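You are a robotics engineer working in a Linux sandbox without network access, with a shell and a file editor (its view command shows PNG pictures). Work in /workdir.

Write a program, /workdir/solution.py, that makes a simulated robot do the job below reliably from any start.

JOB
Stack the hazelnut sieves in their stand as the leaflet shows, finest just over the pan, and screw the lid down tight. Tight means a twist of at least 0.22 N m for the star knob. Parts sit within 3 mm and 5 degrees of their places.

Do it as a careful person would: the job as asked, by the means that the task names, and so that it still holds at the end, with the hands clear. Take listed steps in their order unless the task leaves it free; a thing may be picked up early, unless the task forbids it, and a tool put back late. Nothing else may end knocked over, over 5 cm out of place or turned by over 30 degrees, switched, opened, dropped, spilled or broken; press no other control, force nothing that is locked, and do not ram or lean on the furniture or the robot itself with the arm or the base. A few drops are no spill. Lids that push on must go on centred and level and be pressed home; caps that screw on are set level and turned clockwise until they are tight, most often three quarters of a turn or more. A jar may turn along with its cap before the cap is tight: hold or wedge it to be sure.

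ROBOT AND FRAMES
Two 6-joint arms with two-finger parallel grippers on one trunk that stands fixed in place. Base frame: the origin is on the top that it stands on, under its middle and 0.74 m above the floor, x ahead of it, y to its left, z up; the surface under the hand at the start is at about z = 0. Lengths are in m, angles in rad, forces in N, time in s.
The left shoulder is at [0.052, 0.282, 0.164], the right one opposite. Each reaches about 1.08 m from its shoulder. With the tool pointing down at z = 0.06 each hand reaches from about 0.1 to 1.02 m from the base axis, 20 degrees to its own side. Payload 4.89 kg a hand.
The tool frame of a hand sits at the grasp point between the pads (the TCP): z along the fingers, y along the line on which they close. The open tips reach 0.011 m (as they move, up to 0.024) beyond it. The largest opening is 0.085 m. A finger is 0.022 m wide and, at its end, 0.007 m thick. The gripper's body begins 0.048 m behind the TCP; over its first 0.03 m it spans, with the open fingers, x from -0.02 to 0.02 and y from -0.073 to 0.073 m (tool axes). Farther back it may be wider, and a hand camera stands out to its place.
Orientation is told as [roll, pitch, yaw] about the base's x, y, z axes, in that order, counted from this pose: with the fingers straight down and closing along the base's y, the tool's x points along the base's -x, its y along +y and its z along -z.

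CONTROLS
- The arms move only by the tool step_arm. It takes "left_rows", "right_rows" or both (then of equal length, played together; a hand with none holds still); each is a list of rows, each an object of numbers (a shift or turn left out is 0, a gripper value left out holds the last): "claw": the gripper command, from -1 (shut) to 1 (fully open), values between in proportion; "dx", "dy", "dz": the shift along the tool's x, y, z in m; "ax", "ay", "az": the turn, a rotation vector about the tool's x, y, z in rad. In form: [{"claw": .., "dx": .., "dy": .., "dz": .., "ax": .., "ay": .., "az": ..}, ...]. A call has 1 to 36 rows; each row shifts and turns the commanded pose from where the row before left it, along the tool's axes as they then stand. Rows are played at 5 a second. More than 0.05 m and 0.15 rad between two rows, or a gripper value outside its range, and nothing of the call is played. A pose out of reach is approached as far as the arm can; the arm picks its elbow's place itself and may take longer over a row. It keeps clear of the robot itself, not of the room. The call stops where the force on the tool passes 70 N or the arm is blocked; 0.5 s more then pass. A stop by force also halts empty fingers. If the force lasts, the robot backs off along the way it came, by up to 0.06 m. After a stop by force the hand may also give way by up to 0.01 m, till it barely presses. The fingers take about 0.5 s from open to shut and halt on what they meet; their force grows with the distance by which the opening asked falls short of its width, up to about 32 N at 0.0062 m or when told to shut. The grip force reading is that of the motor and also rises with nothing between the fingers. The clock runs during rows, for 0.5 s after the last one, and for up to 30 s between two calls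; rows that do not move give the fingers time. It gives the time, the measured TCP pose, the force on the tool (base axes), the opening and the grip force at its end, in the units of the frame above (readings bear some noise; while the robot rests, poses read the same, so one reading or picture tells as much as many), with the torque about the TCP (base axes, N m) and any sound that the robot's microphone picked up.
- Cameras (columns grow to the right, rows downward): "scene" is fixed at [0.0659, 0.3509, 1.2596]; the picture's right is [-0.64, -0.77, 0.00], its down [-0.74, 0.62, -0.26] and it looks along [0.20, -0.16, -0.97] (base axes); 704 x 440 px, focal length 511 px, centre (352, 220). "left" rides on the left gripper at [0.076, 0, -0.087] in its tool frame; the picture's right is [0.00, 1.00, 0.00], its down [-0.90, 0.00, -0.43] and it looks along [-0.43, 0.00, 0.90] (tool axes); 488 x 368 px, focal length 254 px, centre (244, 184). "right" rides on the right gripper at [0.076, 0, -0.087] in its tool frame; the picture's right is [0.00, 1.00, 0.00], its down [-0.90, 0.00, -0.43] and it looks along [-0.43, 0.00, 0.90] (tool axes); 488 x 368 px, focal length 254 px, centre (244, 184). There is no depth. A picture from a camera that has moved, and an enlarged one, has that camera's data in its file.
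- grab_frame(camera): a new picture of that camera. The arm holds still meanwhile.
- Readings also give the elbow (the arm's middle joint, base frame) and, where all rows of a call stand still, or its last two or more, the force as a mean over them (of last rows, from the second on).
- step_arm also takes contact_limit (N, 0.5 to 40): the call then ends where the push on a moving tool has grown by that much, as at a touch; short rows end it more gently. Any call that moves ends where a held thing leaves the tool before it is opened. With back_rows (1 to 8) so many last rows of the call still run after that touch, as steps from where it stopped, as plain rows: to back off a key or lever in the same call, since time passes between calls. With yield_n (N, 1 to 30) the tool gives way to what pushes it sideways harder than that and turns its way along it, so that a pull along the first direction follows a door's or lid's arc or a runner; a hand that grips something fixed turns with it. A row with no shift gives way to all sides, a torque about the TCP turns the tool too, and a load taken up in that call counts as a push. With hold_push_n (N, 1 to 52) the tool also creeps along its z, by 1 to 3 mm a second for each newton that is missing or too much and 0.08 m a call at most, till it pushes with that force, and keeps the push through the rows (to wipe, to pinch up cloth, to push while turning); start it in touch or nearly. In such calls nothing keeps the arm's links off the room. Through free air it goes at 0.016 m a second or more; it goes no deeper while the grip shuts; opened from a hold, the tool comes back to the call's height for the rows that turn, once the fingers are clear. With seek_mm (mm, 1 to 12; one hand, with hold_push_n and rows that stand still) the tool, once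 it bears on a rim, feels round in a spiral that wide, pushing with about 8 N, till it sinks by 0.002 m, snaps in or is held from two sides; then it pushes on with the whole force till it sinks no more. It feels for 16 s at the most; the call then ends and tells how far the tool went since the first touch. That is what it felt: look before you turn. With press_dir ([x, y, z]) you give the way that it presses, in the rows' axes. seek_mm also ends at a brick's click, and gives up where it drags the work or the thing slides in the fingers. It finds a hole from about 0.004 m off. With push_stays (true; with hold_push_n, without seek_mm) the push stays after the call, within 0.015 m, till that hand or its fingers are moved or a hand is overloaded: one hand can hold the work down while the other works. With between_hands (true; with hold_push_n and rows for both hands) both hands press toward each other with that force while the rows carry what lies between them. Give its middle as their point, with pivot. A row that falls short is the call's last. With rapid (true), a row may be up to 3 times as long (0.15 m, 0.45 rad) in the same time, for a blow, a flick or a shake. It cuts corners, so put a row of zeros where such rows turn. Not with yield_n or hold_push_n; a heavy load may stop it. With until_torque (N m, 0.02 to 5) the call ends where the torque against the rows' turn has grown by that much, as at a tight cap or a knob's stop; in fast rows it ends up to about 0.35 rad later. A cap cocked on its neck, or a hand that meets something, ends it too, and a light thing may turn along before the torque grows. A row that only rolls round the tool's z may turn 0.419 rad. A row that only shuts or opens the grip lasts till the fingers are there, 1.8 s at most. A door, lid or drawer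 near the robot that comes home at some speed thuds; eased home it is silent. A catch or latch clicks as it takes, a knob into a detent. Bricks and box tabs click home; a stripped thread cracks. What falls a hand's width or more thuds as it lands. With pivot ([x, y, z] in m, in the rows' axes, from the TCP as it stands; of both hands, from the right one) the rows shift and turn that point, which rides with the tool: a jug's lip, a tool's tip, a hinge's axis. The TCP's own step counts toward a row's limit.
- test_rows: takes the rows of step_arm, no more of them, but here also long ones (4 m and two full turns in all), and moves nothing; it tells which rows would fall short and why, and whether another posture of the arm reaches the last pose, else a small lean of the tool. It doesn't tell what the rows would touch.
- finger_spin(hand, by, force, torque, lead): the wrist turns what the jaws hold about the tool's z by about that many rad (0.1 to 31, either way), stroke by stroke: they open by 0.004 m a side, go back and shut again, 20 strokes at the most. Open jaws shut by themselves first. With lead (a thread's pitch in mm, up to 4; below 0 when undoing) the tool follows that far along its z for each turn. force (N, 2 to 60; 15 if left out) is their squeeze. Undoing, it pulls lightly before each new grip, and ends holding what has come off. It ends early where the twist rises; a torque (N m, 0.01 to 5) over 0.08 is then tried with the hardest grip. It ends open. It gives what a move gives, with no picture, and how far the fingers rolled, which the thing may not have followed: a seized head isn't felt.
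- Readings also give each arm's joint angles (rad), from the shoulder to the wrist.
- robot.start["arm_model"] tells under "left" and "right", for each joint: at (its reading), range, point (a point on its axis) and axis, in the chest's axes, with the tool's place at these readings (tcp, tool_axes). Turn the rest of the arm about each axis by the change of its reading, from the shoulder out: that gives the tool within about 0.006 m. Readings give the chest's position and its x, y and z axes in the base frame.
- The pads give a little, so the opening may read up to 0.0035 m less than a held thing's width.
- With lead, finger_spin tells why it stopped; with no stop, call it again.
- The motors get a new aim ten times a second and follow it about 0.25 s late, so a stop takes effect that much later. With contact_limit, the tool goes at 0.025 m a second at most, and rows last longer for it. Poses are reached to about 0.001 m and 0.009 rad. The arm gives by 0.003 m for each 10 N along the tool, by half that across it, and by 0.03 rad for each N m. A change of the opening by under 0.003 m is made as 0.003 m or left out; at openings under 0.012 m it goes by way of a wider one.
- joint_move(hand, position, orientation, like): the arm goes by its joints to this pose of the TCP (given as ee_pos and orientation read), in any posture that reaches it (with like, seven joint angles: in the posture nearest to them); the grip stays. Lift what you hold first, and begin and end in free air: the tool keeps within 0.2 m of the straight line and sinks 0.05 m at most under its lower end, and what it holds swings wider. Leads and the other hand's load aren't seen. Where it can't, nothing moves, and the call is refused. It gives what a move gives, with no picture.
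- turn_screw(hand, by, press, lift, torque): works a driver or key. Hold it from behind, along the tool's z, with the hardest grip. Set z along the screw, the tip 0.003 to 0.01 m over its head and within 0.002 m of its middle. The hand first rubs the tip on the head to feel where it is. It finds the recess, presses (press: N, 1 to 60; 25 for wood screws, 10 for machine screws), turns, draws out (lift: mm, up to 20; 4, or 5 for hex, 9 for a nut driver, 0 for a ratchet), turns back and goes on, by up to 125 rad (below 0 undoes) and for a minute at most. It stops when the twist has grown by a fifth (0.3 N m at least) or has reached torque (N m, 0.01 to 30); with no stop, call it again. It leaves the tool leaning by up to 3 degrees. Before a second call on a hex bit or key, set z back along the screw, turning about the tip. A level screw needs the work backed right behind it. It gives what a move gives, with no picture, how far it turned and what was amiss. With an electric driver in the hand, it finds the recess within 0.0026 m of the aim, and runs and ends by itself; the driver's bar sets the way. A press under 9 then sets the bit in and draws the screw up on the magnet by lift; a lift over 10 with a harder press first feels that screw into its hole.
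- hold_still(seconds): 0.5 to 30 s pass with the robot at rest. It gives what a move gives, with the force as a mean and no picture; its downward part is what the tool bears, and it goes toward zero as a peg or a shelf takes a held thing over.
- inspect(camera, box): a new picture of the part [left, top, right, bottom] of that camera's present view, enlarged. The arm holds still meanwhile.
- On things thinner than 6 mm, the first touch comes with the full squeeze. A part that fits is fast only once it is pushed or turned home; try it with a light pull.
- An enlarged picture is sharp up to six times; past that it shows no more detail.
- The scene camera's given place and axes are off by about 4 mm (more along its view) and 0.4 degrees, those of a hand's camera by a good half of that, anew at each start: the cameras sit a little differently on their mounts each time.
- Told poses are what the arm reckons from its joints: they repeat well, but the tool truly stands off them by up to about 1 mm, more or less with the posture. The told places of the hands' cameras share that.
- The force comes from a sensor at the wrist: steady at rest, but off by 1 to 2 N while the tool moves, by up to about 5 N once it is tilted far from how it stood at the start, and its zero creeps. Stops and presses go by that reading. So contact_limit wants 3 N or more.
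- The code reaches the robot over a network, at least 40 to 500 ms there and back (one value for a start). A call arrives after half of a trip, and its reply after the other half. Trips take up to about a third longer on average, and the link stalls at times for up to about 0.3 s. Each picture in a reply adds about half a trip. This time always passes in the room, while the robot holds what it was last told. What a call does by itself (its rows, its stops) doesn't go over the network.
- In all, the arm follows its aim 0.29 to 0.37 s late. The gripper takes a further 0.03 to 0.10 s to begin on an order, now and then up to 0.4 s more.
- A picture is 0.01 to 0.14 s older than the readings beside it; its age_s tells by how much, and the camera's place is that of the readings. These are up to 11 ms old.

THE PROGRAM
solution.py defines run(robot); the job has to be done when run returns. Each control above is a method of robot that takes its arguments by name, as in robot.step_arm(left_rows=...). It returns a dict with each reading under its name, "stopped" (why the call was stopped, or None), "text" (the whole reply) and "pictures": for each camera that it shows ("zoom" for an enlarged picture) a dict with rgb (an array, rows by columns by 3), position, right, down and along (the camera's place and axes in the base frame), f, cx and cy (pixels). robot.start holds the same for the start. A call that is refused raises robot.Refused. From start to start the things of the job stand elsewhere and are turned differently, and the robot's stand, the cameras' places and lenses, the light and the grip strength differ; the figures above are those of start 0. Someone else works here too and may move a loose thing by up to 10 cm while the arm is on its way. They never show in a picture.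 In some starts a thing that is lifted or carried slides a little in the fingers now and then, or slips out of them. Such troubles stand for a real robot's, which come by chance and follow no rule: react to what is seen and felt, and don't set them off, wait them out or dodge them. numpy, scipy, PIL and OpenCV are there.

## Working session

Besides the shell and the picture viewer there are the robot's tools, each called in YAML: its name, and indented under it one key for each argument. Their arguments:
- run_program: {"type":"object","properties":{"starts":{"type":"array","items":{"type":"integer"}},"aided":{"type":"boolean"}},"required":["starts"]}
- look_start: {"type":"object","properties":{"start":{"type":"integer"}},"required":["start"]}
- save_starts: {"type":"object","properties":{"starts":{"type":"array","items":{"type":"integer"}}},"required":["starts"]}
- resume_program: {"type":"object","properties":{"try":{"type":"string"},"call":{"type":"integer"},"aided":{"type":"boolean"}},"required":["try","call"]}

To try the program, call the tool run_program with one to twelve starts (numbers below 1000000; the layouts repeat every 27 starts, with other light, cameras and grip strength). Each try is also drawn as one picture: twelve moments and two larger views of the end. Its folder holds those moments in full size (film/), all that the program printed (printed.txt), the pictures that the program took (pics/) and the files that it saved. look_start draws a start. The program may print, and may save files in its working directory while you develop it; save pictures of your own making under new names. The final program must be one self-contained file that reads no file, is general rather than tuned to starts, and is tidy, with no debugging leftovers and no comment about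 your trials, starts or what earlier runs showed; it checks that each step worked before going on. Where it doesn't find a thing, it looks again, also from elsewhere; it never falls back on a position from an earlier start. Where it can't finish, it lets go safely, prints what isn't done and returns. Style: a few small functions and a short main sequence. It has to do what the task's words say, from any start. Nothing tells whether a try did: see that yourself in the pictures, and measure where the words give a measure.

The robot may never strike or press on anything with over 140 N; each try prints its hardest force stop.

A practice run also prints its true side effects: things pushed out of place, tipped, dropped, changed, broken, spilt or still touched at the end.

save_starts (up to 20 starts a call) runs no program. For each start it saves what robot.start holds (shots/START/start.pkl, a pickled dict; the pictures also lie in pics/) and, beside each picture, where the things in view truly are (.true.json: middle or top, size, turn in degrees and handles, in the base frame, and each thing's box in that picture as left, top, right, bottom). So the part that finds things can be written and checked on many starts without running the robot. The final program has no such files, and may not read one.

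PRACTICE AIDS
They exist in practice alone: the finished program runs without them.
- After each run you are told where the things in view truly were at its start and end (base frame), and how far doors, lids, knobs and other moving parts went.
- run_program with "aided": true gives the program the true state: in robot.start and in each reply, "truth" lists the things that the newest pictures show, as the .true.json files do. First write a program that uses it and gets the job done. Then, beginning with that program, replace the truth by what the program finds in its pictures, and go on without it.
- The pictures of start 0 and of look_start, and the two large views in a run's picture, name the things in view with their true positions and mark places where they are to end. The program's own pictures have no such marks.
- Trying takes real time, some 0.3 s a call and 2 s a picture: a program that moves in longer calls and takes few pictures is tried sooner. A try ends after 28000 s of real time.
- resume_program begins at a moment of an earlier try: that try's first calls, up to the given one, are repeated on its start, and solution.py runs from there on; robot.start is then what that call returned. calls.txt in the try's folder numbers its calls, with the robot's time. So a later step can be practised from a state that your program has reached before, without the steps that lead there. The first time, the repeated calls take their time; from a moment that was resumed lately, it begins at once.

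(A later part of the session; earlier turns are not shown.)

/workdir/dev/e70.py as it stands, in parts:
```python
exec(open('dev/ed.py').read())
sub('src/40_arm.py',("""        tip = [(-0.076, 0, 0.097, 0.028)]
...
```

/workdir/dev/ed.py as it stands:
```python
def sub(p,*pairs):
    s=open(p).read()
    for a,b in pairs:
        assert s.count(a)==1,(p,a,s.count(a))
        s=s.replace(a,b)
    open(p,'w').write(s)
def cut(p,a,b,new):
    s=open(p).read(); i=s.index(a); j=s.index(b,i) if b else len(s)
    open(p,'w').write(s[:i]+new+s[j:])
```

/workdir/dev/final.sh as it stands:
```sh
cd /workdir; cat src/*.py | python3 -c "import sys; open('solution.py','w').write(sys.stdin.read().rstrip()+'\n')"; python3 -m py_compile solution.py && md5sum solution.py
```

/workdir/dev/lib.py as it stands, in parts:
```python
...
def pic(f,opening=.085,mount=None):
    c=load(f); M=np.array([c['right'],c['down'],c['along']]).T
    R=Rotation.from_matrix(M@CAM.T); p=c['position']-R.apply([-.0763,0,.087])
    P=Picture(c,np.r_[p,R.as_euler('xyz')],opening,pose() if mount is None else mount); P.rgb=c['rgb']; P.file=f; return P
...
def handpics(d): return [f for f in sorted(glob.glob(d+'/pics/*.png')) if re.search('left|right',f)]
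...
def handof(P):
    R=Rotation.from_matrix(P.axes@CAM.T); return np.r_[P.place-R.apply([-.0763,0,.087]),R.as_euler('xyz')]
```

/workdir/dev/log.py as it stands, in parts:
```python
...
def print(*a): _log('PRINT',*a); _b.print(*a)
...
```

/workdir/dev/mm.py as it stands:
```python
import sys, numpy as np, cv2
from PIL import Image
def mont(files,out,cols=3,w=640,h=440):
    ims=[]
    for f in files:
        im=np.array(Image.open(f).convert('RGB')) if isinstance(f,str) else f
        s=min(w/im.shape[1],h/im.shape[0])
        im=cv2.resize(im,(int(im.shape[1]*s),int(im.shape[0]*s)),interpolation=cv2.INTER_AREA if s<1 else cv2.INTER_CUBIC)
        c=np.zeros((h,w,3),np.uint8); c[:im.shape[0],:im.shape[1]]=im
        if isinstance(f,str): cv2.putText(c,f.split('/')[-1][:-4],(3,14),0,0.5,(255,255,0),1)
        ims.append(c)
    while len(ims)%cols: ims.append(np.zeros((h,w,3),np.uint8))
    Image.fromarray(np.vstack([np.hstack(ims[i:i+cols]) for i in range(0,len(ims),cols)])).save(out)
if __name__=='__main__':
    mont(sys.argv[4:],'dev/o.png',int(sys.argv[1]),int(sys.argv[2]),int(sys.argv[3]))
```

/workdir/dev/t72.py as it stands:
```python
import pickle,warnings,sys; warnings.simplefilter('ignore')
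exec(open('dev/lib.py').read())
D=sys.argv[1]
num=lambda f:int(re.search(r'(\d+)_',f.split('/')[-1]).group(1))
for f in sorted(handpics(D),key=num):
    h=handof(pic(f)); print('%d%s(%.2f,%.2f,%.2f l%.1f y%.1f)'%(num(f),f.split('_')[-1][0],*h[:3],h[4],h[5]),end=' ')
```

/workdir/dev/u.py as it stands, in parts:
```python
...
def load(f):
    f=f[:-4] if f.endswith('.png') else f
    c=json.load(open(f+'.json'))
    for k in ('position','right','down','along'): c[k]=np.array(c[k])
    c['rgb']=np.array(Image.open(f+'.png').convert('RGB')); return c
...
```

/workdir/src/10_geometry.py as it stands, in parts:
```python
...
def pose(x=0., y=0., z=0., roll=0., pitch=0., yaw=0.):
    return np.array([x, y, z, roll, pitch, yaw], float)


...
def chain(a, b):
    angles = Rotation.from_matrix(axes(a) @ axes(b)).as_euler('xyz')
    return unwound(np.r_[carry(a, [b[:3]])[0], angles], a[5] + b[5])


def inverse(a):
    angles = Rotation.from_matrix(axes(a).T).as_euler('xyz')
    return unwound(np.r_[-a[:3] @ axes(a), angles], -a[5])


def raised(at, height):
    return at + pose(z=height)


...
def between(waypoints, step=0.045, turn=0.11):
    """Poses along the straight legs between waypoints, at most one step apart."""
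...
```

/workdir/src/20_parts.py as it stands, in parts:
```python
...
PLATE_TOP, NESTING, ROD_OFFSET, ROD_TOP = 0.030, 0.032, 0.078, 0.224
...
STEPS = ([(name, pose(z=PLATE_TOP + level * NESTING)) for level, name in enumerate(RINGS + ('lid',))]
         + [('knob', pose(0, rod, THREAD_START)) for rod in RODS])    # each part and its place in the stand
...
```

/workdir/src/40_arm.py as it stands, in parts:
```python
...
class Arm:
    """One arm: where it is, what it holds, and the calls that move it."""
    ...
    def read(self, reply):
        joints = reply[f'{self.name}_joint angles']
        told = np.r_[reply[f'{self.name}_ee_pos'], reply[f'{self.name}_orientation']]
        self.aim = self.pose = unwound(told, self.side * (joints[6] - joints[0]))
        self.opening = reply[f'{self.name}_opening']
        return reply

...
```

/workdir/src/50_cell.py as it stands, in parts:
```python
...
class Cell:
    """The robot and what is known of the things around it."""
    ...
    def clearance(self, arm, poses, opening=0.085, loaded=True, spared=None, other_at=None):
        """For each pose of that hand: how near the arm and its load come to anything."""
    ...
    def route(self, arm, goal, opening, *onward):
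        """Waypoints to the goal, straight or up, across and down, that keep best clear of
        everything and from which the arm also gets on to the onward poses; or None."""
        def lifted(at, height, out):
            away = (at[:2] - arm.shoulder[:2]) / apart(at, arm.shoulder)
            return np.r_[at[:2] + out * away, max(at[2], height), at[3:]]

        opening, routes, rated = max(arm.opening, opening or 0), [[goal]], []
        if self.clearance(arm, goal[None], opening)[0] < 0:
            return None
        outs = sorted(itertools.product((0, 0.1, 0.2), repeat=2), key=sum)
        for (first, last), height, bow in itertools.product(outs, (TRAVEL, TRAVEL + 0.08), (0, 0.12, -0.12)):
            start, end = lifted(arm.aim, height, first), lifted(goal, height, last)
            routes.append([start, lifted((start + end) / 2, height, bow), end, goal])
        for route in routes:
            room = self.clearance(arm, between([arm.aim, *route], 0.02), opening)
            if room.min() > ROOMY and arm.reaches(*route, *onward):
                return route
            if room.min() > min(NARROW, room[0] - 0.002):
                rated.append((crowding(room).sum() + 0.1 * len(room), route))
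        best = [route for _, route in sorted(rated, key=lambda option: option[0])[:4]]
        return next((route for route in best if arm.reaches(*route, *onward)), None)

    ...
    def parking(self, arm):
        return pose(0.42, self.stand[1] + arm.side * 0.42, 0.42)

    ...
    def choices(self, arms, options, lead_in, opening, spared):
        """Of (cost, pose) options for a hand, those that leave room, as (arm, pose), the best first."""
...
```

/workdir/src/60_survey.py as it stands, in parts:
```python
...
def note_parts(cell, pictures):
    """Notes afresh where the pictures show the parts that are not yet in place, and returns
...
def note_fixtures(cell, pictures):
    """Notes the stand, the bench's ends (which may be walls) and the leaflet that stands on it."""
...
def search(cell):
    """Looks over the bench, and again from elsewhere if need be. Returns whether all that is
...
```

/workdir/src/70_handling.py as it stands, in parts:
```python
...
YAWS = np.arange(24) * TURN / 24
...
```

```bash
cd /workdir; sed -n 76,98p runs/061_start3001/calls.txt | tr '\n' '|'; echo; cat > dev/t75.py <<'E'
import pickle,warnings,time; warnings.simplefilter('ignore')
exec(open('dev/lib.py').read())
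for f in sorted(glob.glob('src/[4-8]*.py')): exec(open(f).read())
D='runs/061_start3001'
num=lambda f:int(re.search(r'(\d+)_',f.split('/')[-1]).group(1))
FS=sorted(handpics(D),key=num)
def P(n,o=.085): return pic([f for f in FS if num(f)==n][0],o)
class R: pass
robot=R(); robot.start=pickle.load(open('shots/1/start.pkl','rb')); cell=Cell(robot)
first=[pic(f) for f in FS[2:6]]; note_fixtures(cell,first); note_parts(cell,first)
cell.stand=pose(0.38,0.17); cell.done=1; cell.loose['pan']=[]; at=cell.loose['red'].pop()
l,r=cell.arms; r.pose=r.aim=cell.parking(r); r.opening=.03
l.pose=l.aim=handof(P(104)); l.opening=0.004; l.load='red'; l.held=chain(inverse(handof(P(102))),pose(0.271,-0.292)); print(l.pose,l.held)
Arm.reaches=lambda *a:True
seat=chain(cell.stand,STEPS[1][1]); lift=ROD_TOP+.04-seat[2]
opts=[(0.,chain(seat+pose(yaw=y),inverse(l.held))) for y in YAWS]
for a,h in cell.choices([l],opts,lambda h:raised(h,lift),0.03,cell.stand):
    g=raised(h,lift); rm=cell.clearance(l,between([l.aim,g],0.02),0.03); print(g.round(2),rm.min().round(4),rm.argmin(),len(rm),rm[0].round(4))
mont([P(n).file for n in (95,100,102,104,116,119)],'dev/o.png',3,488,368)
E
python3 dev/t75.py
```

```text
76 144.3 s test_rows|77 145.1 s step_arm|78 148.7 s step_arm|79 148.8 s grab_frame|80 150.0 s step_arm|81 150.1 s grab_frame|82 151.5 s step_arm|83 151.6 s grab_frame|84 181.6 s test_rows|85 186.2 s step_arm|86 190.7 s step_arm|87 191.8 s step_arm|88 192.8 s step_arm|89 193.8 s step_arm|90 194.8 s step_arm|91 194.9 s test_rows|92 198.2 s step_arm|93 198.2 s grab_frame|94 199.4 s test_rows|95 201.0 s step_arm|96 201.1 s grab_frame|97 201.2 s test_rows|98 203.0 s step_arm|
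[ 0.3034 -0.2428  0.1064  0.0023 -0.0006 -0.5277] [-0.0036 -0.0585 -0.0365  0.0011  0.0007  0.5277]
[ 0.44  0.17  0.3  -0.   -0.   -1.57] -0.0125 18 25 0.0285
[ 0.32  0.17  0.3  -0.   -0.    1.57] -0.0064 18 24 0.0285
[ 0.44  0.15  0.3  -0.   -0.   -1.84] -0.0069 18 24 0.0285
[ 0.32  0.19  0.3  -0.   -0.    1.3 ] -0.0085 18 25 0.0285
[ 0.44  0.18  0.3  -0.   -0.   -1.31] -0.0116 19 26 0.0285
[ 0.32  0.16  0.3  -0.   -0.    1.83] -0.0069 18 24 0.0285
[ 0.43  0.14  0.3  -0.   -0.   -2.1 ] -0.0068 17 24 0.0285
[ 0.33  0.2   0.3  -0.   -0.    1.04] -0.0113 19 26 0.0285
```

```bash
cd /workdir; python3 - <<'E'
exec(open('dev/ed.py').read())
sub('src/50_cell.py',("outs = sorted(itertools.product((0, 0.1, 0.2), repeat=2), key=sum)","outs = sorted(itertools.product((0, 0.1, 0.2, -0.25), (0, 0.1, 0.2)), key=np.linalg.norm)"))
E
cat >> dev/t75.py <<'E'
t=time.time(); rt=cell.route(l,g,0.03); print(np.array(rt).round(2),cell.clearance(l,between([l.aim,*rt],0.02),0.03).min(),time.time()-t)
E
python3 dev/t75.py | tail -5; sh dev/final.sh; awk 'length>110' solution.py; diff good_061.py solution.py; python3 -c "print([(s,s%27) for s in range(4000,4012)])"
```

```text
[ 0.33  0.2   0.3  -0.   -0.    1.04] -0.0113 19 26 0.0285
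[[ 0.22 -0.01  0.3   0.   -0.   -0.53]
 [ 0.27  0.1   0.3   0.   -0.    0.26]
 [ 0.33  0.2   0.3  -0.   -0.    1.04]
 [ 0.33  0.2   0.3  -0.   -0.    1.04]] 0.015752381195927347 3.573504686355591
bf1e0639a3f1157b003f265b79c1de53  solution.py
587c587
<         outs = sorted(itertools.product((0, 0.1, 0.2), repeat=2), key=sum)
---
>         outs = sorted(itertools.product((0, 0.1, 0.2, -0.25), (0, 0.1, 0.2)), key=np.linalg.norm)
1035c1035,1036
<     """Runs the knobs down in turn, so that the lid stays level, till neither goes any further."""
---
>     """Runs the knobs down in turn, so that the lid stays level. Tightening one may ease the other,
>     so each has to bear the full twist three times."""
1039c1040
<     turned = dict.fromkeys(RODS, 0.)
---
>     turned, borne = dict.fromkeys(RODS, 0.), dict.fromkeys(RODS, 0)
1041d1041
<         done = True
1045,1046c1045,1046
<             done = done and tight and rolled < 0.6
<         if done:
---
>             borne[rod] += tight
>         if min(borne.values()) >= 3:
[(4000, 4), (4001, 5), (4002, 6), (4003, 7), (4004, 8), (4005, 9), (4006, 10), (4007, 11), (4008, 12), (4009, 13), (4010, 14), (4011, 15)]
```

run_program:
  starts: [4000,4001,4002,4003,4004,4005,4006,4007,4008,4009]

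```text
start 4000: the program ran to its end; ended at 1106 s after 438 calls; force stops 0; side effects: none; picture: runs/063_start4000/film.png
truly, at the start (base frame, m): sieve pan middle [0.524, -0.065, 0.02], turned -103.0 degrees; red sieve middle [0.271, -0.292, 0.02], turned 70.0 degrees; yellow sieve middle [0.406, 0.683, 0.02], turned -153.0 degrees; green sieve middle [0.235, -0.048, 0.02], turned -81.0 degrees; blue sieve middle [0.573, 0.119, 0.02], turned 53.0 degrees; sieve lid middle [0.392, 0.41, 0.019], turned 162.0 degrees; star knob middle [0.266, 0.186, 0.01], turned 15.0 degrees; star knob middle [0.441, -0.207, 0.01], turned -50.0 degrees; leaflet middle [0.659, 0.494, 0.133], turned -86.0 degrees
truly, at the end (base frame, m): sieve pan middle [0.38, 0.17, 0.05], turned -42.0 degrees; red sieve middle [0.38, 0.171, 0.082], turned -111.0 degrees; yellow sieve middle [0.38, 0.171, 0.114], turned 73.0 degrees; green sieve middle [0.381, 0.171, 0.146], turned -125.0 degrees; blue sieve middle [0.381, 0.171, 0.178], turned 25.0 degrees; sieve lid middle [0.381, 0.17, 0.209], turned 90.0 degrees; star knob middle [0.38, 0.248, 0.216], turned -55.0 degrees; star knob middle [0.38, 0.092, 0.216], turned -85.0 degrees; leaflet middle [0.659, 0.494, 0.133], turned -86.0 degrees
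Trouble at step 2: it does not go down on its seat.
Trouble at step 8: it has slipped out of the fingers.
The sieves are stacked and the lid is tight.

start 4001: the program ran to its end; ended at 867 s after 303 calls; force stops 0; side effects: none; picture: runs/063_start4001/film.png
truly, at the start (base frame, m): sieve pan middle [0.378, -0.38, 0.02], turned -10.0 degrees; red sieve middle [0.601, 0.048, 0.02], turned 161.0 degrees; yellow sieve middle [0.369, 0.521, 0.02], turned -143.0 degrees; green sieve middle [0.233, -0.06, 0.02], turned 123.0 degrees; blue sieve middle [0.174, 0.167, 0.02], turned -80.0 degrees; sieve lid middle [0.483, 0.315, 0.019], turned -72.0 degrees; star knob middle [0.371, -0.102, 0.01], turned 49.0 degrees; star knob middle [0.42, -0.255, 0.01], turned 78.0 degrees
truly, at the end (base frame, m): sieve pan middle [0.38, 0.12, 0.05], turned 78.0 degrees; red sieve middle [0.38, 0.12, 0.082], turned -140.0 degrees; yellow sieve middle [0.38, 0.121, 0.114], turned 98.0 degrees; green sieve middle [0.38, 0.12, 0.146], turned 63.0 degrees; blue sieve middle [0.38, 0.12, 0.178], turned -81.0 degrees; sieve lid middle [0.38, 0.12, 0.209], turned -90.0 degrees; star knob middle [0.38, 0.198, 0.216], turned 63.0 degrees; star knob middle [0.38, 0.042, 0.216], turned 90.0 degrees; leaflet middle [0.7, 0.496, 0.133], turned -93.0 degrees
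The sieves are stacked and the lid is tight.

start 4002: the program ran to its end; ended at 926 s after 331 calls; force stops 0; side effects: none; picture: runs/063_start4002/film.png
truly, at the start (base frame, m): sieve pan middle [0.421, -0.326, 0.02], turned 4.0 degrees; red sieve middle [0.601, -0.195, 0.02], turned -99.0 degrees; yellow sieve middle [0.446, 0.473, 0.02], turned 147.0 degrees; green sieve middle [0.251, -0.114, 0.02], turned 29.0 degrees; blue sieve middle [0.188, 0.074, 0.02], turned -118.0 degrees; sieve lid middle [0.428, 0.207, 0.019], turned -175.0 degrees; star knob middle [0.171, -0.369, 0.01], turned -125.0 degrees; star knob middle [0.259, -0.286, 0.01], turned -11.0 degrees; leaflet middle [0.703, 0.271, 0.133], turned -88.0 degrees
truly, at the end (base frame, m): sieve pan middle [0.379, 0.02, 0.05], turned 94.0 degrees; red sieve middle [0.379, 0.02, 0.082], turned -24.0 degrees; yellow sieve middle [0.379, 0.021, 0.114], turned 72.0 degrees; green sieve middle [0.379, 0.021, 0.146], turned -59.0 degrees; blue sieve middle [0.379, 0.021, 0.178], turned -118.0 degrees; sieve lid middle [0.379, 0.02, 0.209], turned -90.0 degrees; star knob middle [0.38, 0.098, 0.216], turned -175.0 degrees; star knob middle [0.38, -0.058, 0.216], turned -91.0 degrees
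Trouble at step 3: it is not where it was.
The sieves are stacked and the lid is tight.

start 4003: the program ran to its end; ended at 909 s after 305 calls; force stops 0; side effects: none; picture: runs/063_start4003/film.png
truly, at the start (base frame, m): sieve pan middle [0.445, -0.354, 0.02], turned -173.0 degrees; red sieve middle [0.598, -0.039, 0.02], turned -135.0 degrees; yellow sieve middle [0.334, 0.367, 0.02], turned 180.0 degrees; green sieve middle [0.187, -0.233, 0.02], turned 85.0 degrees; blue sieve middle [0.185, 0.0, 0.02], turned -138.0 degrees; sieve lid middle [0.466, 0.181, 0.019], turned -110.0 degrees; star knob middle [0.419, -0.201, 0.01], turned 8.0 degrees; star knob middle [0.326, -0.23, 0.01], turned 98.0 degrees
truly, at the end (base frame, m): sieve pan middle [0.38, -0.03, 0.05], turned -95.0 degrees; red sieve middle [0.38, -0.03, 0.082], turned -104.0 degrees; yellow sieve middle [0.38, -0.03, 0.114], turned 89.0 degrees; green sieve middle [0.379, -0.03, 0.146], turned 175.0 degrees; blue sieve middle [0.379, -0.03, 0.178], turned -140.0 degrees; sieve lid middle [0.379, -0.029, 0.209], turned -90.0 degrees; star knob middle [0.38, 0.048, 0.216], turned -57.0 degrees; star knob middle [0.38, -0.108, 0.216], turned 121.0 degrees; leaflet middle [0.699, 0.31, 0.133], turned -86.0 degrees
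The sieves are stacked and the lid is tight.

start 4004: the program ran to its end; ended at 886 s after 307 calls; force stops 0; side effects: none; picture: runs/063_start4004/film.png
truly, at the start (base frame, m): sieve pan middle [0.569, -0.348, 0.02], turned 8.0 degrees; red sieve middle [0.566, -0.096, 0.02], turned 106.0 degrees; yellow sieve middle [0.314, 0.412, 0.02], turned -18.0 degrees; green sieve middle [0.145, -0.067, 0.02], turned 11.0 degrees; blue sieve middle [0.17, 0.161, 0.02], turned -164.0 degrees; sieve lid middle [0.512, 0.181, 0.019], turned -93.0 degrees; star knob middle [0.475, -0.234, 0.01], turned 145.0 degrees; star knob middle [0.384, -0.449, 0.01], turned -66.0 degrees; leaflet middle [0.709, 0.265, 0.133], turned -90.0 degrees
truly, at the end (base frame, m): sieve pan middle [0.379, -0.03, 0.05], turned 85.0 degrees; red sieve middle [0.379, -0.029, 0.082], turned 166.0 degrees; yellow sieve middle [0.379, -0.03, 0.114], turned -169.0 degrees; green sieve middle [0.379, -0.03, 0.146], turned -20.0 degrees; blue sieve middle [0.379, -0.03, 0.178], turned 120.0 degrees; sieve lid middle [0.379, -0.03, 0.209], turned -90.0 degrees; star knob middle [0.38, -0.108, 0.216], turned 134.0 degrees; star knob middle [0.38, 0.048, 0.216], turned -55.0 degrees
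The sieves are stacked and the lid is tight.

start 4005: the program ran to its end; ended at 946 s after 394 calls; force stops 0; side effects: none; picture: runs/063_start4005/film.png
truly, at the start (base frame, m): sieve pan middle [0.478, -0.265, 0.02], turned -153.0 degrees; red sieve middle [0.574, -0.018, 0.02], turned -48.0 degrees; yellow sieve middle [0.272, 0.35, 0.02], turned 44.0 degrees; green sieve middle [0.181, -0.17, 0.02], turned 57.0 degrees; blue sieve middle [0.202, 0.133, 0.02], turned 116.0 degrees; sieve lid middle [0.465, 0.247, 0.019], turned -79.0 degrees; star knob middle [0.334, -0.257, 0.01], turned -15.0 degrees; star knob middle [0.226, -0.379, 0.01], turned 74.0 degrees; leaflet middle [0.687, 0.333, 0.133], turned -91.0 degrees
truly, at the end (base frame, m): sieve pan middle [0.38, 0.019, 0.05], turned -64.0 degrees; red sieve middle [0.38, 0.019, 0.082], turned -140.0 degrees; yellow sieve middle [0.38, 0.019, 0.114], turned -89.0 degrees; green sieve middle [0.38, 0.019, 0.146], turned 102.0 degrees; blue sieve middle [0.38, 0.019, 0.178], turned 128.0 degrees; sieve lid middle [0.38, 0.02, 0.209], turned -90.0 degrees; star knob middle [0.38, -0.058, 0.216], turned 7.0 degrees; star knob middle [0.38, 0.098, 0.216], turned 57.0 degrees; leaflet middle [0.687, 0.333, 0.133], turned -91.0 degrees
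Trouble at step 1: it is not where it was.
Trouble at step 2: it does not go down on its seat.
The sieves are stacked and the lid is tight.

start 4006: the program ran to its end; ended at 953 s after 331 calls; force stops 0; side effects: none; picture: runs/063_start4006/film.png
truly, at the start (base frame, m): sieve pan middle [0.433, -0.421, 0.02], turned -100.0 degrees; red sieve middle [0.421, -0.205, 0.02], turned -159.0 degrees; yellow sieve middle [0.423, 0.325, 0.02], turned -177.0 degrees; green sieve middle [0.143, -0.045, 0.02], turned 37.0 degrees; blue sieve middle [0.155, 0.19, 0.02], turned 129.0 degrees; sieve lid middle [0.574, 0.003, 0.019], turned -159.0 degrees; star knob middle [0.273, -0.204, 0.01], turned -38.0 degrees; star knob middle [0.287, -0.327, 0.01], turned 40.0 degrees
truly, at the end (base frame, m): sieve pan middle [0.33, 0.07, 0.05], turned 10.0 degrees; red sieve middle [0.33, 0.069, 0.082], turned -81.0 degrees; yellow sieve middle [0.331, 0.07, 0.114], turned 78.0 degrees; green sieve middle [0.33, 0.07, 0.146], turned 8.0 degrees; blue sieve middle [0.33, 0.07, 0.178], turned 84.0 degrees; sieve lid middle [0.33, 0.07, 0.209], turned -90.0 degrees; star knob middle [0.33, 0.148, 0.216], turned -61.0 degrees; star knob middle [0.33, -0.008, 0.216], turned 17.0 degrees; leaflet middle [0.655, 0.387, 0.133], turned -90.0 degrees
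Trouble at step 5: it is not where it was.
The sieves are stacked and the lid is tight.

start 4007: the program ran to its end; ended at 892 s after 333 calls; force stops 0; side effects: none; picture: runs/063_start4007/film.png
truly, at the start (base frame, m): sieve pan middle [0.508, -0.457, 0.02], turned -154.0 degrees; red sieve middle [0.529, -0.162, 0.02], turned -180.0 degrees; yellow sieve middle [0.296, 0.444, 0.02], turned -149.0 degrees; green sieve middle [0.247, -0.289, 0.02], turned 86.0 degrees; blue sieve middle [0.197, 0.073, 0.02], turned 78.0 degrees; sieve lid middle [0.482, 0.171, 0.019], turned -73.0 degrees; star knob middle [0.372, -0.306, 0.01], turned -91.0 degrees; star knob middle [0.489, -0.328, 0.01], turned -163.0 degrees; leaflet middle [0.688, 0.179, 0.133], turned -92.0 degrees
truly, at the end (base frame, m): sieve pan middle [0.38, -0.031, 0.05], turned -49.0 degrees; red sieve middle [0.38, -0.031, 0.082], turned -92.0 degrees; yellow sieve middle [0.38, -0.03, 0.114], turned 31.0 degrees; green sieve middle [0.379, -0.031, 0.146], turned -156.0 degrees; blue sieve middle [0.379, -0.03, 0.178], turned 93.0 degrees; sieve lid middle [0.38, -0.03, 0.209], turned -90.0 degrees; star knob middle [0.38, 0.048, 0.216], turned -61.0 degrees; star knob middle [0.38, -0.108, 0.216], turned -177.0 degrees
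Trouble at step 2: it is not where it was.
The sieves are stacked and the lid is tight.

start 4008: the program ran to its end; ended at 869 s after 329 calls; force stops 0; side effects: none; picture: runs/063_start4008/film.png
truly, at the start (base frame, m): sieve pan middle [0.393, -0.216, 0.02], turned 97.0 degrees; red sieve middle [0.581, -0.114, 0.02], turned -73.0 degrees; yellow sieve middle [0.232, 0.401, 0.02], turned 176.0 degrees; green sieve middle [0.208, 0.055, 0.02], turned -105.0 degrees; blue sieve middle [0.22, 0.227, 0.02], turned -117.0 degrees; sieve lid middle [0.434, 0.234, 0.019], turned 120.0 degrees; star knob middle [0.543, -0.321, 0.01], turned -127.0 degrees; star knob middle [0.141, -0.231, 0.01], turned -168.0 degrees; leaflet middle [0.667, 0.402, 0.133], turned -91.0 degrees
truly, at the end (base frame, m): sieve pan middle [0.38, 0.07, 0.05], turned 171.0 degrees; red sieve middle [0.381, 0.07, 0.082], turned 0.0 degrees; yellow sieve middle [0.381, 0.07, 0.114], turned -141.0 degrees; green sieve middle [0.381, 0.07, 0.146], turned -165.0 degrees; blue sieve middle [0.381, 0.07, 0.178], turned -178.0 degrees; sieve lid middle [0.38, 0.07, 0.209], turned -90.0 degrees; star knob middle [0.38, -0.008, 0.216], turned -120.0 degrees; star knob middle [0.38, 0.148, 0.216], turned 116.0 degrees; leaflet middle [0.667, 0.402, 0.133], turned -91.0 degrees
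Trouble at step 2: the right arm did not arrive: stopped in row 11 (right hand): the force on the tool changed by as much as was asked; the commanded pose now lies on the row's line, as far along as the tool got.
The sieves are stacked and the lid is tight.

start 4009: the program ran to its end; ended at 895 s after 335 calls; force stops 0; side effects: none; picture: runs/063_start4009/film.png
truly, at the start (base frame, m): sieve pan middle [0.504, -0.392, 0.02], turned -72.0 degrees; red sieve middle [0.5, -0.046, 0.02], turned 47.0 degrees; yellow sieve middle [0.34, 0.486, 0.02], turned 83.0 degrees; green sieve middle [0.144, -0.024, 0.02], turned 96.0 degrees; blue sieve middle [0.193, 0.203, 0.02], turned -124.0 degrees; sieve lid middle [0.436, 0.226, 0.019], turned 73.0 degrees; star knob middle [0.343, -0.221, 0.01], turned 49.0 degrees; leaflet middle [0.645, 0.344, 0.133], turned -88.0 degrees
truly, at the end (base frame, m): sieve pan middle [0.33, 0.02, 0.05], turned 19.0 degrees; red sieve middle [0.33, 0.02, 0.082], turned 123.0 degrees; yellow sieve middle [0.33, 0.021, 0.114], turned -23.0 degrees; green sieve middle [0.33, 0.02, 0.146], turned 142.0 degrees; blue sieve middle [0.33, 0.02, 0.178], turned 176.0 degrees; sieve lid middle [0.33, 0.02, 0.209], turned 90.0 degrees; star knob middle [0.33, -0.058, 0.216], turned -37.0 degrees; star knob middle [0.33, 0.098, 0.216], turned 72.0 degrees; leaflet middle [0.645, 0.344, 0.133], turned -88.0 degrees
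Trouble at step 4: it has slipped out of the fingers.
The sieves are stacked and the lid is tight.
```

```bash
cd /workdir; md5sum solution.py runs/063_start4000/solution.py; cp solution.py good_063.py; for d in runs/063_*; do echo "$(basename $d): $(grep -c finger_spin $d/calls.txt) spins"; done; python3 - <<'E'
import glob,cv2,numpy as np
ims=[]
for d in sorted(glob.glob('runs/063_*')):
    im=cv2.imread(sorted(glob.glob(d+'/film/*.png'))[-1]); im=cv2.resize(im,(528,330),interpolation=cv2.INTER_AREA)
    cv2.putText(im,d[-4:],(5,20),0,.7,(0,255,255),2); ims.append(im)
ims+= [ims[0]*0]*2
cv2.imwrite('dev/o.png',np.vstack([np.hstack(ims[i:i+3]) for i in range(0,12,3)]))
E
for s in 4000 4005 4008 4009; do echo; echo $s; python3 dev/t72.py runs/063_start$s | cut -c1-4200; done
```

```text
bf1e0639a3f1157b003f265b79c1de53  solution.py
bf1e0639a3f1157b003f265b79c1de53  runs/063_start4000/solution.py
063_start4000: 14 spins
063_start4001: 14 spins
063_start4002: 14 spins
063_start4003: 14 spins
063_start4004: 14 spins
063_start4005: 14 spins
063_start4006: 14 spins
063_start4007: 14 spins
063_start4008: 14 spins
063_start4009: 14 spins

4000
0l(0.44,0.62,0.41 l-0.0 y-0.0) 0r(0.39,0.06,0.42 l-0.0 y-0.0) 3l(0.50,0.27,0.50 l0.4 y-0.0) 7r(0.50,-0.27,0.50 l0.4 y-0.0) 10l(0.40,0.06,0.50 l0.4 y-0.0) 16r(0.40,-0.06,0.50 l0.4 y0.0) 24l(0.36,0.17,0.30 l0.0 y0.0) 28l(0.32,0.17,0.13 l0.0 y1.6) 34l(0.32,0.17,0.13 l-0.0 y-1.6) 38l(0.40,0.17,0.30 l-0.0 y-2.7) 45r(0.36,0.17,0.30 l-0.0 y-0.0) 49r(0.32,0.17,0.13 l0.0 y1.6) 54r(0.32,0.17,0.13 l-0.0 y-1.6) 59r(0.40,0.17,0.30 l-0.0 y2.7) 63r(0.50,-0.02,0.11 l-0.0 y0.5) 68r(0.50,-0.01,0.04 l-0.0 y0.5) 70r(0.50,-0.01,0.04 l-0.0 y0.5) 72r(0.50,-0.01,0.11 l0.0 y0.5) 76r(0.32,0.17,0.30 l0.0 y1.6) 78r(0.32,0.17,0.10 l0.0 y1.6) 84r(0.32,0.17,0.07 l-0.0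 y1.6) 88r(0.32,0.17,0.13 l-0.0 y1.6) 92r(0.33,-0.27,0.11 l0.0 y1.8) 97r(0.33,-0.28,0.04 l0.0 y1.8) 99r(0.33,-0.28,0.04 l0.0 y1.8) 101r(0.33,-0.28,0.11 l0.0 y1.8) 105r(0.44,0.17,0.30 l0.0 y1.6) 107r(0.44,0.17,0.13 l-0.0 y1.6) 111r(0.44,0.17,0.11 l0.0 y1.6) 114r(0.44,0.17,0.13 l0.0 y1.6) 118r(0.44,0.17,0.11 l0.0 y1.6) 135l(0.32,0.15,0.18 l0.0 y-1.3) 138l(0.32,0.17,0.18 l-0.0 y-1.6) 142l(0.50,0.27,0.50 l0.4 y-0.0) 145r(0.50,-0.27,0.50 l0.4 y-0.0) 148l(0.40,0.06,0.50 l0.4 y-0.0) 153r(0.40,-0.06,0.50 l0.4 y-0.0) 161r(0.46,-0.13,0.11 l-0.0 y0.5) 166r(0.46,-0.14,0.04 l-0.0 y0.5) 168r(0.46,-0.14,0.04 l-0.0 y0.5) 170r(0.46,-0.14,0.11 l-0.0 y0.5) 173r(0.33,0.15,0.30 l-0.0 y-1.3) 175r(0.32,0.15,0.14 l-0.0 y-1.3) 180r(0.33,0.15,0.10 l-0.0 y-1.3) 183r(0.32,0.16,0.17 l-0.0 y-1.3) 189l(0.45,0.63,0.11 l-0.0 y0.8) 193l(0.45,0.64,0.04 l0.0 y0.8) 195l(0.45,0.64,0.04 l0.0 y0.8) 197l(0.45,0.64,0.11 l0.0 y0.8) 201l(0.32,0.17,0.30 l0.0 y-1.6) 203l(0.32,0.17,0.16 l0.0 y-1.6) 207l(0.32,0.17,0.13 l-0.0 y-1.6) 209l(0.32,0.17,0.17 l0.0 y-1.6) 214l(0.32,0.17,0.13 l-0.0 y-1.6) 217l(0.32,0.17,0.20 l-0.0 y-1.6) 220l(0.28,-0.01,0.11 l0.0 y-0.8) 224l(0.28,-0.01,0.04 l0.0 y-0.8) 226l(0.28,-0.01,0.04 l0.0 y-0.8) 229l(0.28,-0.01,0.11 l-0.0 y-0.8) 232l(0.44,0.17,0.30 l-0.0 y-1.6) 234l(0.44,0.17,0.20 l0.0 y-1.6) 238l(0.44,0.17,0.17 l0.0 y-1.6) 241l(0.44,0.17,0.24 l0.0 y-1.6) 245l(0.59,0.17,0.11 l-0.0 y-0.3) 249l(0.59,0.17,0.04 l-0.0 y-0.3) 251l(0.59,0.17,0.04 l-0.0 y-0.3) 253l(0.59,0.17,0.11 l-0.0 y-0.3) 256l(0.42,0.21,0.30 l-0.0 y-0.8) 259l(0.42,0.21,0.23 l-0.0 y-0.8) 263l(0.42,0.21,0.19 l-0.0 y-0.8) 266l(0.42,0.21,0.26 l-0.0 y-0.8) 269l(0.39,0.41,0.11 l-0.0 y1.3) 274l(0.39,0.41,0.04 l-0.0 y1.3) 276l(0.39,0.41,0.04 l-0.0 y1.3) 278l(0.39,0.41,0.11 l-0.0 y1.3) 282l(0.38,0.17,0.27 l-0.0 y-0.0) 286l(0.38,0.17,0.23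 l0.0 y0.0) 289l(0.38,0.17,0.30 l0.0 y0.0) 293l(0.25,0.18,0.10 l-0.2 y0.5) 297l(0.27,0.18,0.03 l-0.2 y0.5) 299l(0.27,0.18,0.03 l-0.2 y0.5) 301l(0.25,0.18,0.10 l-0.2 y0.5) 305l(0.38,0.25,0.28 l-0.2 y-0.0) 311l(0.38,0.25,0.24 l-0.2 y0.0) 314l(0.38,0.25,0.31 l-0.2 y0.0) 319r(0.44,-0.20,0.10 l-0.0 y-0.0) 324r(0.44,-0.21,0.03 l0.0 y0.2) 326r(0.44,-0.21,0.03 l0.0 y0.2) 328r(0.44,-0.21,0.10 l0.0 y0.2) 335l(0.50,0.27,0.50 l0.4 y0.0) 338r(0.50,-0.27,0.50 l0.4 y0.0) 341l(0.40,0.06,0.50 l0.4 y-0.0) 347r(0.40,-0.06,0.50 l0.4 y-0.0) 354r(0.38,0.01,0.10 l-0.2 y1.0) 360r(0.39,0.00,0.02 l1.0 y-1.8) 362r(0.39,0.00,0.02 l1.0 y-1.8) 364r(0.38,-0.05,0.06 l1.0 y-1.8) 374r(0.44,-0.12,0.10 l-0.0 y0.5) 378r(0.46,-0.11,0.02 l1.0 y-0.0) 380r(0.46,-0.11,0.02 l1.0 y-0.0) 382r(0.52,-0.12,0.06 l1.0 y-0.0) 392r(0.46,-0.15,0.10 l-0.0 y0.6) 396r(0.47,-0.15,0.03 l-0.0 y0.6) 398r(0.47,-0.15,0.03 l-0.0 y0.6) 400r(0.46,-0.15,0.10 l-0.0 y0.6) 404r(0.38,0.09,0.28 l-0.0 y0.0) 410r(0.38,0.09,0.24 l-0.0 y0.0) 413r(0.38,0.09,0.31 l0.0 y0.0) 484l(0.38,0.25,0.31 l0.0 y-1.0) 487l(0.38,0.09,0.31 l-0.0 y-1.1) 

4005
0l(0.51,0.23,0.40 l-0.0 y-0.0) 0r(0.45,-0.15,0.44 l-0.0 y0.0) 3l(0.50,0.27,0.50 l0.4 y0.0) 6r(0.50,-0.27,0.50 l0.4 y-0.0) 10l(0.40,0.06,0.50 l0.4 y-0.0) 15r(0.40,-0.06,0.50 l0.4 y0.0) 24l(0.36,0.02,0.30 l-0.0 y0.0) 28l(0.32,0.02,0.13 l-0.0 y1.6) 34l(0.32,0.02,0.13 l-0.0 y-1.6) 38l(0.40,0.02,0.30 l-0.0 y-2.7) 44r(0.36,0.02,0.30 l-0.0 y-0.0) 48r(0.32,0.02,0.13 l0.0 y1.6) 54r(0.32,0.02,0.13 l-0.0 y-1.6) 59r(0.40,0.02,0.30 l-0.0 y2.7) 63r(0.46,-0.21,0.11 l-0.0 y0.3) 68r(0.47,-0.21,0.04 l-0.0 y0.3) 75l(0.50,0.27,0.50 l0.4 y-0.0) 78r(0.50,-0.27,0.50 l0.4 y-0.0) 82l(0.40,0.06,0.50 l0.4 y-0.0) 87r(0.40,-0.06,0.50 l0.4 y0.0) 95r(0.43,-0.26,0.11 l-0.0 y0.0) 100r(0.43,-0.26,0.04 l-0.0 y0.0) 102r(0.43,-0.26,0.04 l-0.0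 y0.0) 104r(0.43,-0.26,0.11 l-0.0 y0.0) 108r(0.32,0.02,0.30 l-0.0 y1.6) 110r(0.32,0.02,0.10 l-0.0 y1.6) 116r(0.32,0.02,0.07 l0.0 y1.6) 119r(0.32,0.02,0.13 l0.0 y1.6) 123r(0.59,-0.08,0.10 l0.0 y0.3) 128r(0.59,-0.08,0.03 l0.0 y0.3) 130r(0.59,-0.08,0.03 l0.0 y0.3) 132r(0.59,-0.08,0.10 l0.0 y0.3) 135r(0.44,0.02,0.30 l0.0 y1.6) 138r(0.44,0.02,0.13 l-0.0 y1.6) 142r(0.44,0.02,0.10 l-0.0 y1.6) 144r(0.44,0.02,0.13 l0.0 y1.6) 149r(0.44,0.02,0.10 l0.0 y1.6) 164r(0.32,0.02,0.18 l0.0 y1.6) 167r(0.32,0.02,0.18 l0.0 y1.6) 170l(0.50,0.27,0.50 l0.4 y-0.0) 173r(0.50,-0.27,0.50 l0.4 y0.0) 177l(0.40,0.06,0.50 l0.4 y0.0) 182r(0.40,-0.06,0.50 l0.4 y-0.0) 190r(0.47,-0.28,0.11 l-0.0 y0.0) 194r(0.47,-0.27,0.03 l-0.0 y0.0) 196r(0.47,-0.27,0.03 l-0.0 y0.0) 198r(0.46,-0.27,0.10 l-0.0 y0.0) 202r(0.33,0.00,0.30 l0.0 y-1.3) 204r(0.32,0.00,0.13 l0.0 y-1.3) 208r(0.32,0.00,0.10 l-0.0 y-1.3) 211r(0.32,0.00,0.17 l-0.0 y-1.3) 217l(0.34,0.32,0.10 l-0.0 y1.3) 221l(0.32,0.31,0.04 l0.2 y0.8) 223l(0.32,0.31,0.04 l0.2 y0.8) 225l(0.33,0.32,0.10 l0.2 y0.8) 229l(0.32,0.01,0.30 l0.2 y-1.6) 231l(0.32,0.01,0.16 l0.2 y-1.6) 235l(0.32,0.01,0.13 l0.2 y-1.6) 238l(0.32,0.01,0.20 l0.2 y-1.6) 244r(0.15,-0.13,0.10 l0.0 y0.8) 248r(0.14,-0.13,0.03 l0.0 y0.8) 250r(0.14,-0.13,0.03 l0.0 y0.8) 252r(0.14,-0.13,0.10 l0.0 y0.8) 255r(0.32,0.02,0.30 l-0.0 y1.6) 258r(0.32,0.02,0.20 l-0.0 y1.6) 262r(0.32,0.02,0.16 l-0.0 y1.6) 265r(0.32,0.02,0.23 l-0.0 y1.6) 268r(0.24,0.07,0.11 l0.0 y0.5) 273r(0.23,0.08,0.04 l0.0 y0.5) 275r(0.23,0.08,0.04 l0.0 y0.5) 277r(0.23,0.08,0.11 l0.0 y0.5) 280r(0.42,-0.02,0.30 l0.0 y0.8) 282r(0.42,-0.02,0.23 l-0.0 y0.8) 287r(0.42,-0.02,0.19 l0.0 y0.8) 290r(0.42,-0.02,0.26 l0.0 y0.8) 295l(0.46,0.24,0.11 l0.0 y0.3) 299l(0.47,0.24,0.04 l-0.0 y0.2) 301l(0.47,0.24,0.04 l-0.0 y0.2) 303l(0.47,0.24,0.11 l-0.0 y0.2) 308l(0.38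,0.02,0.27 l0.0 y0.0) 312l(0.38,0.02,0.23 l-0.0 y0.0) 315l(0.38,0.02,0.30 l-0.0 y0.0) 320r(0.27,-0.38,0.09 l0.6 y0.0) 325r(0.24,-0.38,0.03 l0.6 y0.2) 327r(0.24,-0.38,0.03 l0.6 y0.2) 329r(0.27,-0.37,0.08 l0.6 y0.2) 333r(0.39,0.10,0.28 l0.6 y0.7) 338r(0.39,0.10,0.24 l0.6 y0.7) 341r(0.39,0.10,0.31 l0.6 y0.7) 345r(0.33,-0.26,0.10 l0.0 y-0.0) 349r(0.34,-0.26,0.03 l0.0 y-0.3) 351r(0.34,-0.26,0.03 l0.0 y-0.3) 353r(0.34,-0.26,0.10 l0.0 y-0.3) 357r(0.38,-0.06,0.28 l-0.0 y0.5) 363r(0.38,-0.06,0.24 l0.0 y0.5) 366r(0.38,-0.06,0.31 l0.0 y0.5) 437l(0.38,0.09,0.31 l-0.0 y-1.1) 440l(0.38,-0.06,0.31 l-0.0 y-1.1) 

4008
0l(0.51,0.24,0.35 l-0.0 y0.0) 0r(0.46,-0.11,0.40 l-0.0 y0.0) 3l(0.50,0.27,0.50 l0.4 y-0.0) 6r(0.50,-0.27,0.50 l0.4 y0.0) 10l(0.40,0.06,0.50 l0.4 y0.0) 15r(0.40,-0.06,0.50 l0.4 y0.0) 24l(0.36,0.07,0.30 l-0.0 y0.0) 28l(0.32,0.07,0.13 l0.0 y1.6) 33l(0.32,0.07,0.13 l-0.0 y-1.6) 37l(0.40,0.07,0.30 l-0.0 y-2.7) 43r(0.36,0.07,0.30 l-0.0 y-0.0) 47r(0.32,0.07,0.13 l0.0 y1.6) 53r(0.32,0.07,0.13 l-0.0 y-1.6) 58r(0.40,0.07,0.30 l-0.0 y2.7) 62r(0.36,-0.16,0.11 l0.0 y0.5) 67r(0.38,-0.16,0.04 l0.0 y0.3) 69r(0.38,-0.16,0.04 l0.0 y0.3) 71r(0.38,-0.16,0.11 l0.0 y0.3) 75r(0.32,0.07,0.30 l0.0 y1.6) 77r(0.32,0.07,0.10 l0.0 y1.6) 84r(0.32,0.07,0.07 l0.0 y1.6) 87r(0.32,0.07,0.13 l0.0 y1.6) 91r(0.55,-0.06,0.10 l0.0 y0.5) 100l(0.50,0.27,0.50 l0.4 y0.0) 104r(0.50,-0.27,0.50 l0.4 y0.0) 107l(0.40,0.06,0.50 l0.4 y0.0) 113r(0.40,-0.06,0.50 l0.4 y0.0) 121r(0.50,-0.17,0.11 l0.0 y0.3) 125r(0.51,-0.17,0.03 l0.0 y0.3) 127r(0.51,-0.17,0.04 l-0.0 y0.3) 130r(0.51,-0.17,0.11 l0.0 y0.3) 133r(0.44,0.07,0.30 l-0.0 y1.6) 135r(0.44,0.07,0.13 l0.0 y1.6) 140r(0.44,0.07,0.10 l0.0 y1.6) 143r(0.44,0.07,0.17 l0.0 y1.6) 149l(0.28,0.34,0.10 l0.4 y0.3) 153l(0.27,0.35,0.04 l0.4 y0.5) 156l(0.27,0.35,0.04 l0.4 y0.5) 158l(0.29,0.37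,0.10 l0.4 y0.5) 161l(0.44,0.06,0.30 l0.4 y1.3) 163l(0.44,0.06,0.17 l0.4 y1.3) 168l(0.44,0.06,0.13 l0.4 y1.3) 171l(0.44,0.06,0.20 l0.4 y1.3) 175l(0.23,0.11,0.11 l0.0 y-0.3) 179l(0.24,0.11,0.04 l0.0 y-0.5) 181l(0.24,0.11,0.04 l0.0 y-0.5) 183l(0.24,0.11,0.11 l0.0 y-0.5) 187l(0.44,0.07,0.30 l0.0 y-1.6) 189l(0.44,0.07,0.20 l0.0 y-1.6) 193l(0.44,0.07,0.16 l0.0 y-1.6) 196l(0.44,0.07,0.23 l0.0 y-1.6) 200l(0.23,0.16,0.11 l-0.0 y-0.0) 204l(0.24,0.17,0.04 l-0.0 y0.3) 206l(0.24,0.17,0.04 l-0.0 y0.3) 209l(0.24,0.17,0.11 l-0.0 y0.3) 212l(0.34,0.03,0.30 l-0.0 y-0.8) 214l(0.34,0.03,0.23 l-0.0 y-0.8) 218l(0.34,0.03,0.19 l-0.0 y-0.8) 222l(0.34,0.03,0.26 l-0.0 y-0.8) 225l(0.43,0.24,0.11 l-0.0 y-2.6) 229l(0.43,0.23,0.04 l-0.0 y-2.6) 231l(0.43,0.23,0.04 l-0.0 y-2.6) 234l(0.43,0.23,0.11 l-0.0 y-2.6) 238l(0.38,0.07,0.27 l0.0 y0.0) 243l(0.38,0.07,0.23 l0.0 y0.0) 246l(0.38,0.07,0.30 l0.0 y0.0) 251r(0.16,-0.20,0.09 l0.4 y1.0) 256r(0.14,-0.23,0.03 l0.4 y1.3) 258r(0.14,-0.23,0.03 l0.4 y1.3) 260r(0.15,-0.20,0.09 l0.4 y1.3) 264r(0.39,0.15,0.28 l0.4 y0.8) 270r(0.39,0.15,0.24 l0.4 y0.8) 273r(0.39,0.15,0.31 l0.4 y0.8) 276r(0.54,-0.32,0.10 l0.0 y0.0) 280r(0.55,-0.32,0.03 l0.0 y-0.1) 282r(0.55,-0.32,0.03 l0.0 y-0.1) 284r(0.54,-0.32,0.10 l0.0 y-0.1) 289r(0.38,-0.01,0.27 l0.0 y0.5) 294r(0.38,-0.01,0.24 l0.0 y0.5) 297r(0.38,-0.01,0.31 l0.0 y0.5) 368l(0.38,0.15,0.31 l-0.0 y-1.0) 371l(0.38,-0.01,0.31 l-0.0 y-1.0) 

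4009
0l(0.51,0.24,0.41 l-0.0 y0.0) 0r(0.54,-0.14,0.35 l-0.0 y0.0) 3l(0.50,0.27,0.50 l0.4 y-0.0) 6r(0.50,-0.27,0.50 l0.4 y0.0) 10l(0.40,0.06,0.50 l0.4 y-0.0) 15r(0.40,-0.06,0.50 l0.4 y-0.0) 24l(0.31,0.03,0.30 l0.0 y-0.0) 28l(0.27,0.03,0.13 l-0.0 y1.6) 34l(0.27,0.03,0.13 l-0.0 y-1.6) 38l(0.35,0.03,0.30 l-0.0 y-2.7) 44r(0.31,0.02,0.30 l0.0 y0.0) 48r(0.27,0.02,0.13 l0.0 y1.6) 54r(0.27,0.02,0.13 l0.0 y-1.6) 59r(0.35,0.02,0.30 l-0.0 y2.7) 63r(0.50,-0.33,0.11 l-0.0 y0.0) 68r(0.50,-0.33,0.04 l-0.0 y0.0) 70r(0.50,-0.33,0.04 l-0.0 y0.0) 72r(0.50,-0.33,0.11 l-0.0 y0.0) 76r(0.27,0.02,0.30 l-0.0 y1.6) 78r(0.27,0.02,0.10 l-0.0 y1.6) 85r(0.27,0.02,0.07 l-0.0 y1.6) 88r(0.27,0.02,0.13 l-0.0 y1.6) 92r(0.51,-0.09,0.10 l-0.0 y0.3) 97r(0.52,-0.10,0.04 l-0.0 y0.3) 99r(0.52,-0.10,0.04 l-0.0 y0.3) 101r(0.52,-0.10,0.11 l-0.0 y0.3) 105r(0.39,0.02,0.30 l-0.0 y1.6) 107r(0.39,0.02,0.14 l-0.0 y1.6) 112r(0.39,0.02,0.10 l-0.0 y1.6) 116r(0.39,0.02,0.17 l-0.0 y1.6) 122l(0.37,0.42,0.11 l-0.0 y0.5) 126l(0.37,0.44,0.04 l-0.0 y0.5) 128l(0.37,0.44,0.04 l-0.0 y0.5) 131l(0.37,0.44,0.11 l-0.0 y0.5) 134l(0.27,0.01,0.30 l-0.0 y-1.3) 136l(0.27,0.01,0.17 l-0.0 y-1.3) 141l(0.27,0.01,0.13 l-0.0 y-1.3) 144l(0.27,0.01,0.20 l-0.0 y-1.3) 148l(0.19,0.03,0.11 l0.0 y-0.8) 152l(0.19,0.02,0.04 l-0.0 y-0.8) 154l(0.19,0.02,0.04 l-0.0 y-0.8) 161l(0.50,0.27,0.50 l0.4 y0.0) 164r(0.50,-0.27,0.50 l0.4 y0.0) 167l(0.40,0.06,0.50 l0.4 y0.0) 173r(0.40,-0.06,0.50 l0.4 y0.0) 181r(0.19,-0.06,0.11 l-0.0 y0.8) 185r(0.19,-0.06,0.04 l-0.0 y0.8) 187r(0.19,-0.06,0.04 l-0.0 y0.8) 189r(0.19,-0.06,0.11 l-0.0 y0.8) 193r(0.39,0.02,0.30 l-0.0 y1.6) 195r(0.39,0.02,0.20 l-0.0 y1.6) 199r(0.39,0.02,0.16 l-0.0 y1.6) 202r(0.39,0.02,0.23 l-0.0 y1.6) 208l(0.20,0.15,0.11 l-0.0 y-0.0) 212l(0.19,0.15,0.04 l-0.0 y-0.0) 215l(0.19,0.15,0.04 l-0.0 y-0.0) 217l(0.19,0.15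,0.11 l-0.0 y-0.0) 220l(0.28,-0.01,0.30 l0.0 y-1.0) 222l(0.28,-0.01,0.23 l0.0 y-1.0) 227l(0.28,-0.01,0.20 l0.0 y-1.0) 230l(0.28,-0.01,0.27 l0.0 y-1.0) 233l(0.44,0.23,0.11 l0.0 y-0.3) 237l(0.44,0.23,0.04 l-0.0 y-0.3) 239l(0.44,0.23,0.04 l-0.0 y-0.3) 242l(0.44,0.23,0.11 l-0.0 y-0.3) 246l(0.33,0.02,0.27 l0.0 y0.0) 250l(0.33,0.02,0.24 l-0.0 y0.0) 253l(0.33,0.02,0.31 l-0.0 y0.0) 259r(0.35,-0.22,0.10 l-0.0 y-0.0) 263r(0.34,-0.22,0.03 l-0.0 y-0.2) 265r(0.34,-0.22,0.03 l-0.0 y-0.2) 267r(0.34,-0.22,0.10 l-0.0 y-0.2) 272r(0.33,0.10,0.28 l-0.0 y0.8) 277r(0.33,0.10,0.24 l-0.0 y0.8) 280r(0.33,0.10,0.31 l-0.0 y0.8) 284r(0.07,-0.19,0.09 l0.4 y1.0) 288r(0.05,-0.22,0.03 l0.4 y1.5) 290r(0.05,-0.22,0.03 l0.4 y1.5) 292r(0.06,-0.19,0.09 l0.4 y1.5) 296r(0.33,-0.05,0.28 l0.4 y0.8) 302r(0.33,-0.05,0.24 l0.4 y0.8) 305r(0.33,-0.05,0.31 l0.4 y0.8) 376l(0.33,0.10,0.31 l-0.0 y-1.0) 379l(0.33,-0.06,0.31 l-0.0 y-1.0) 
```

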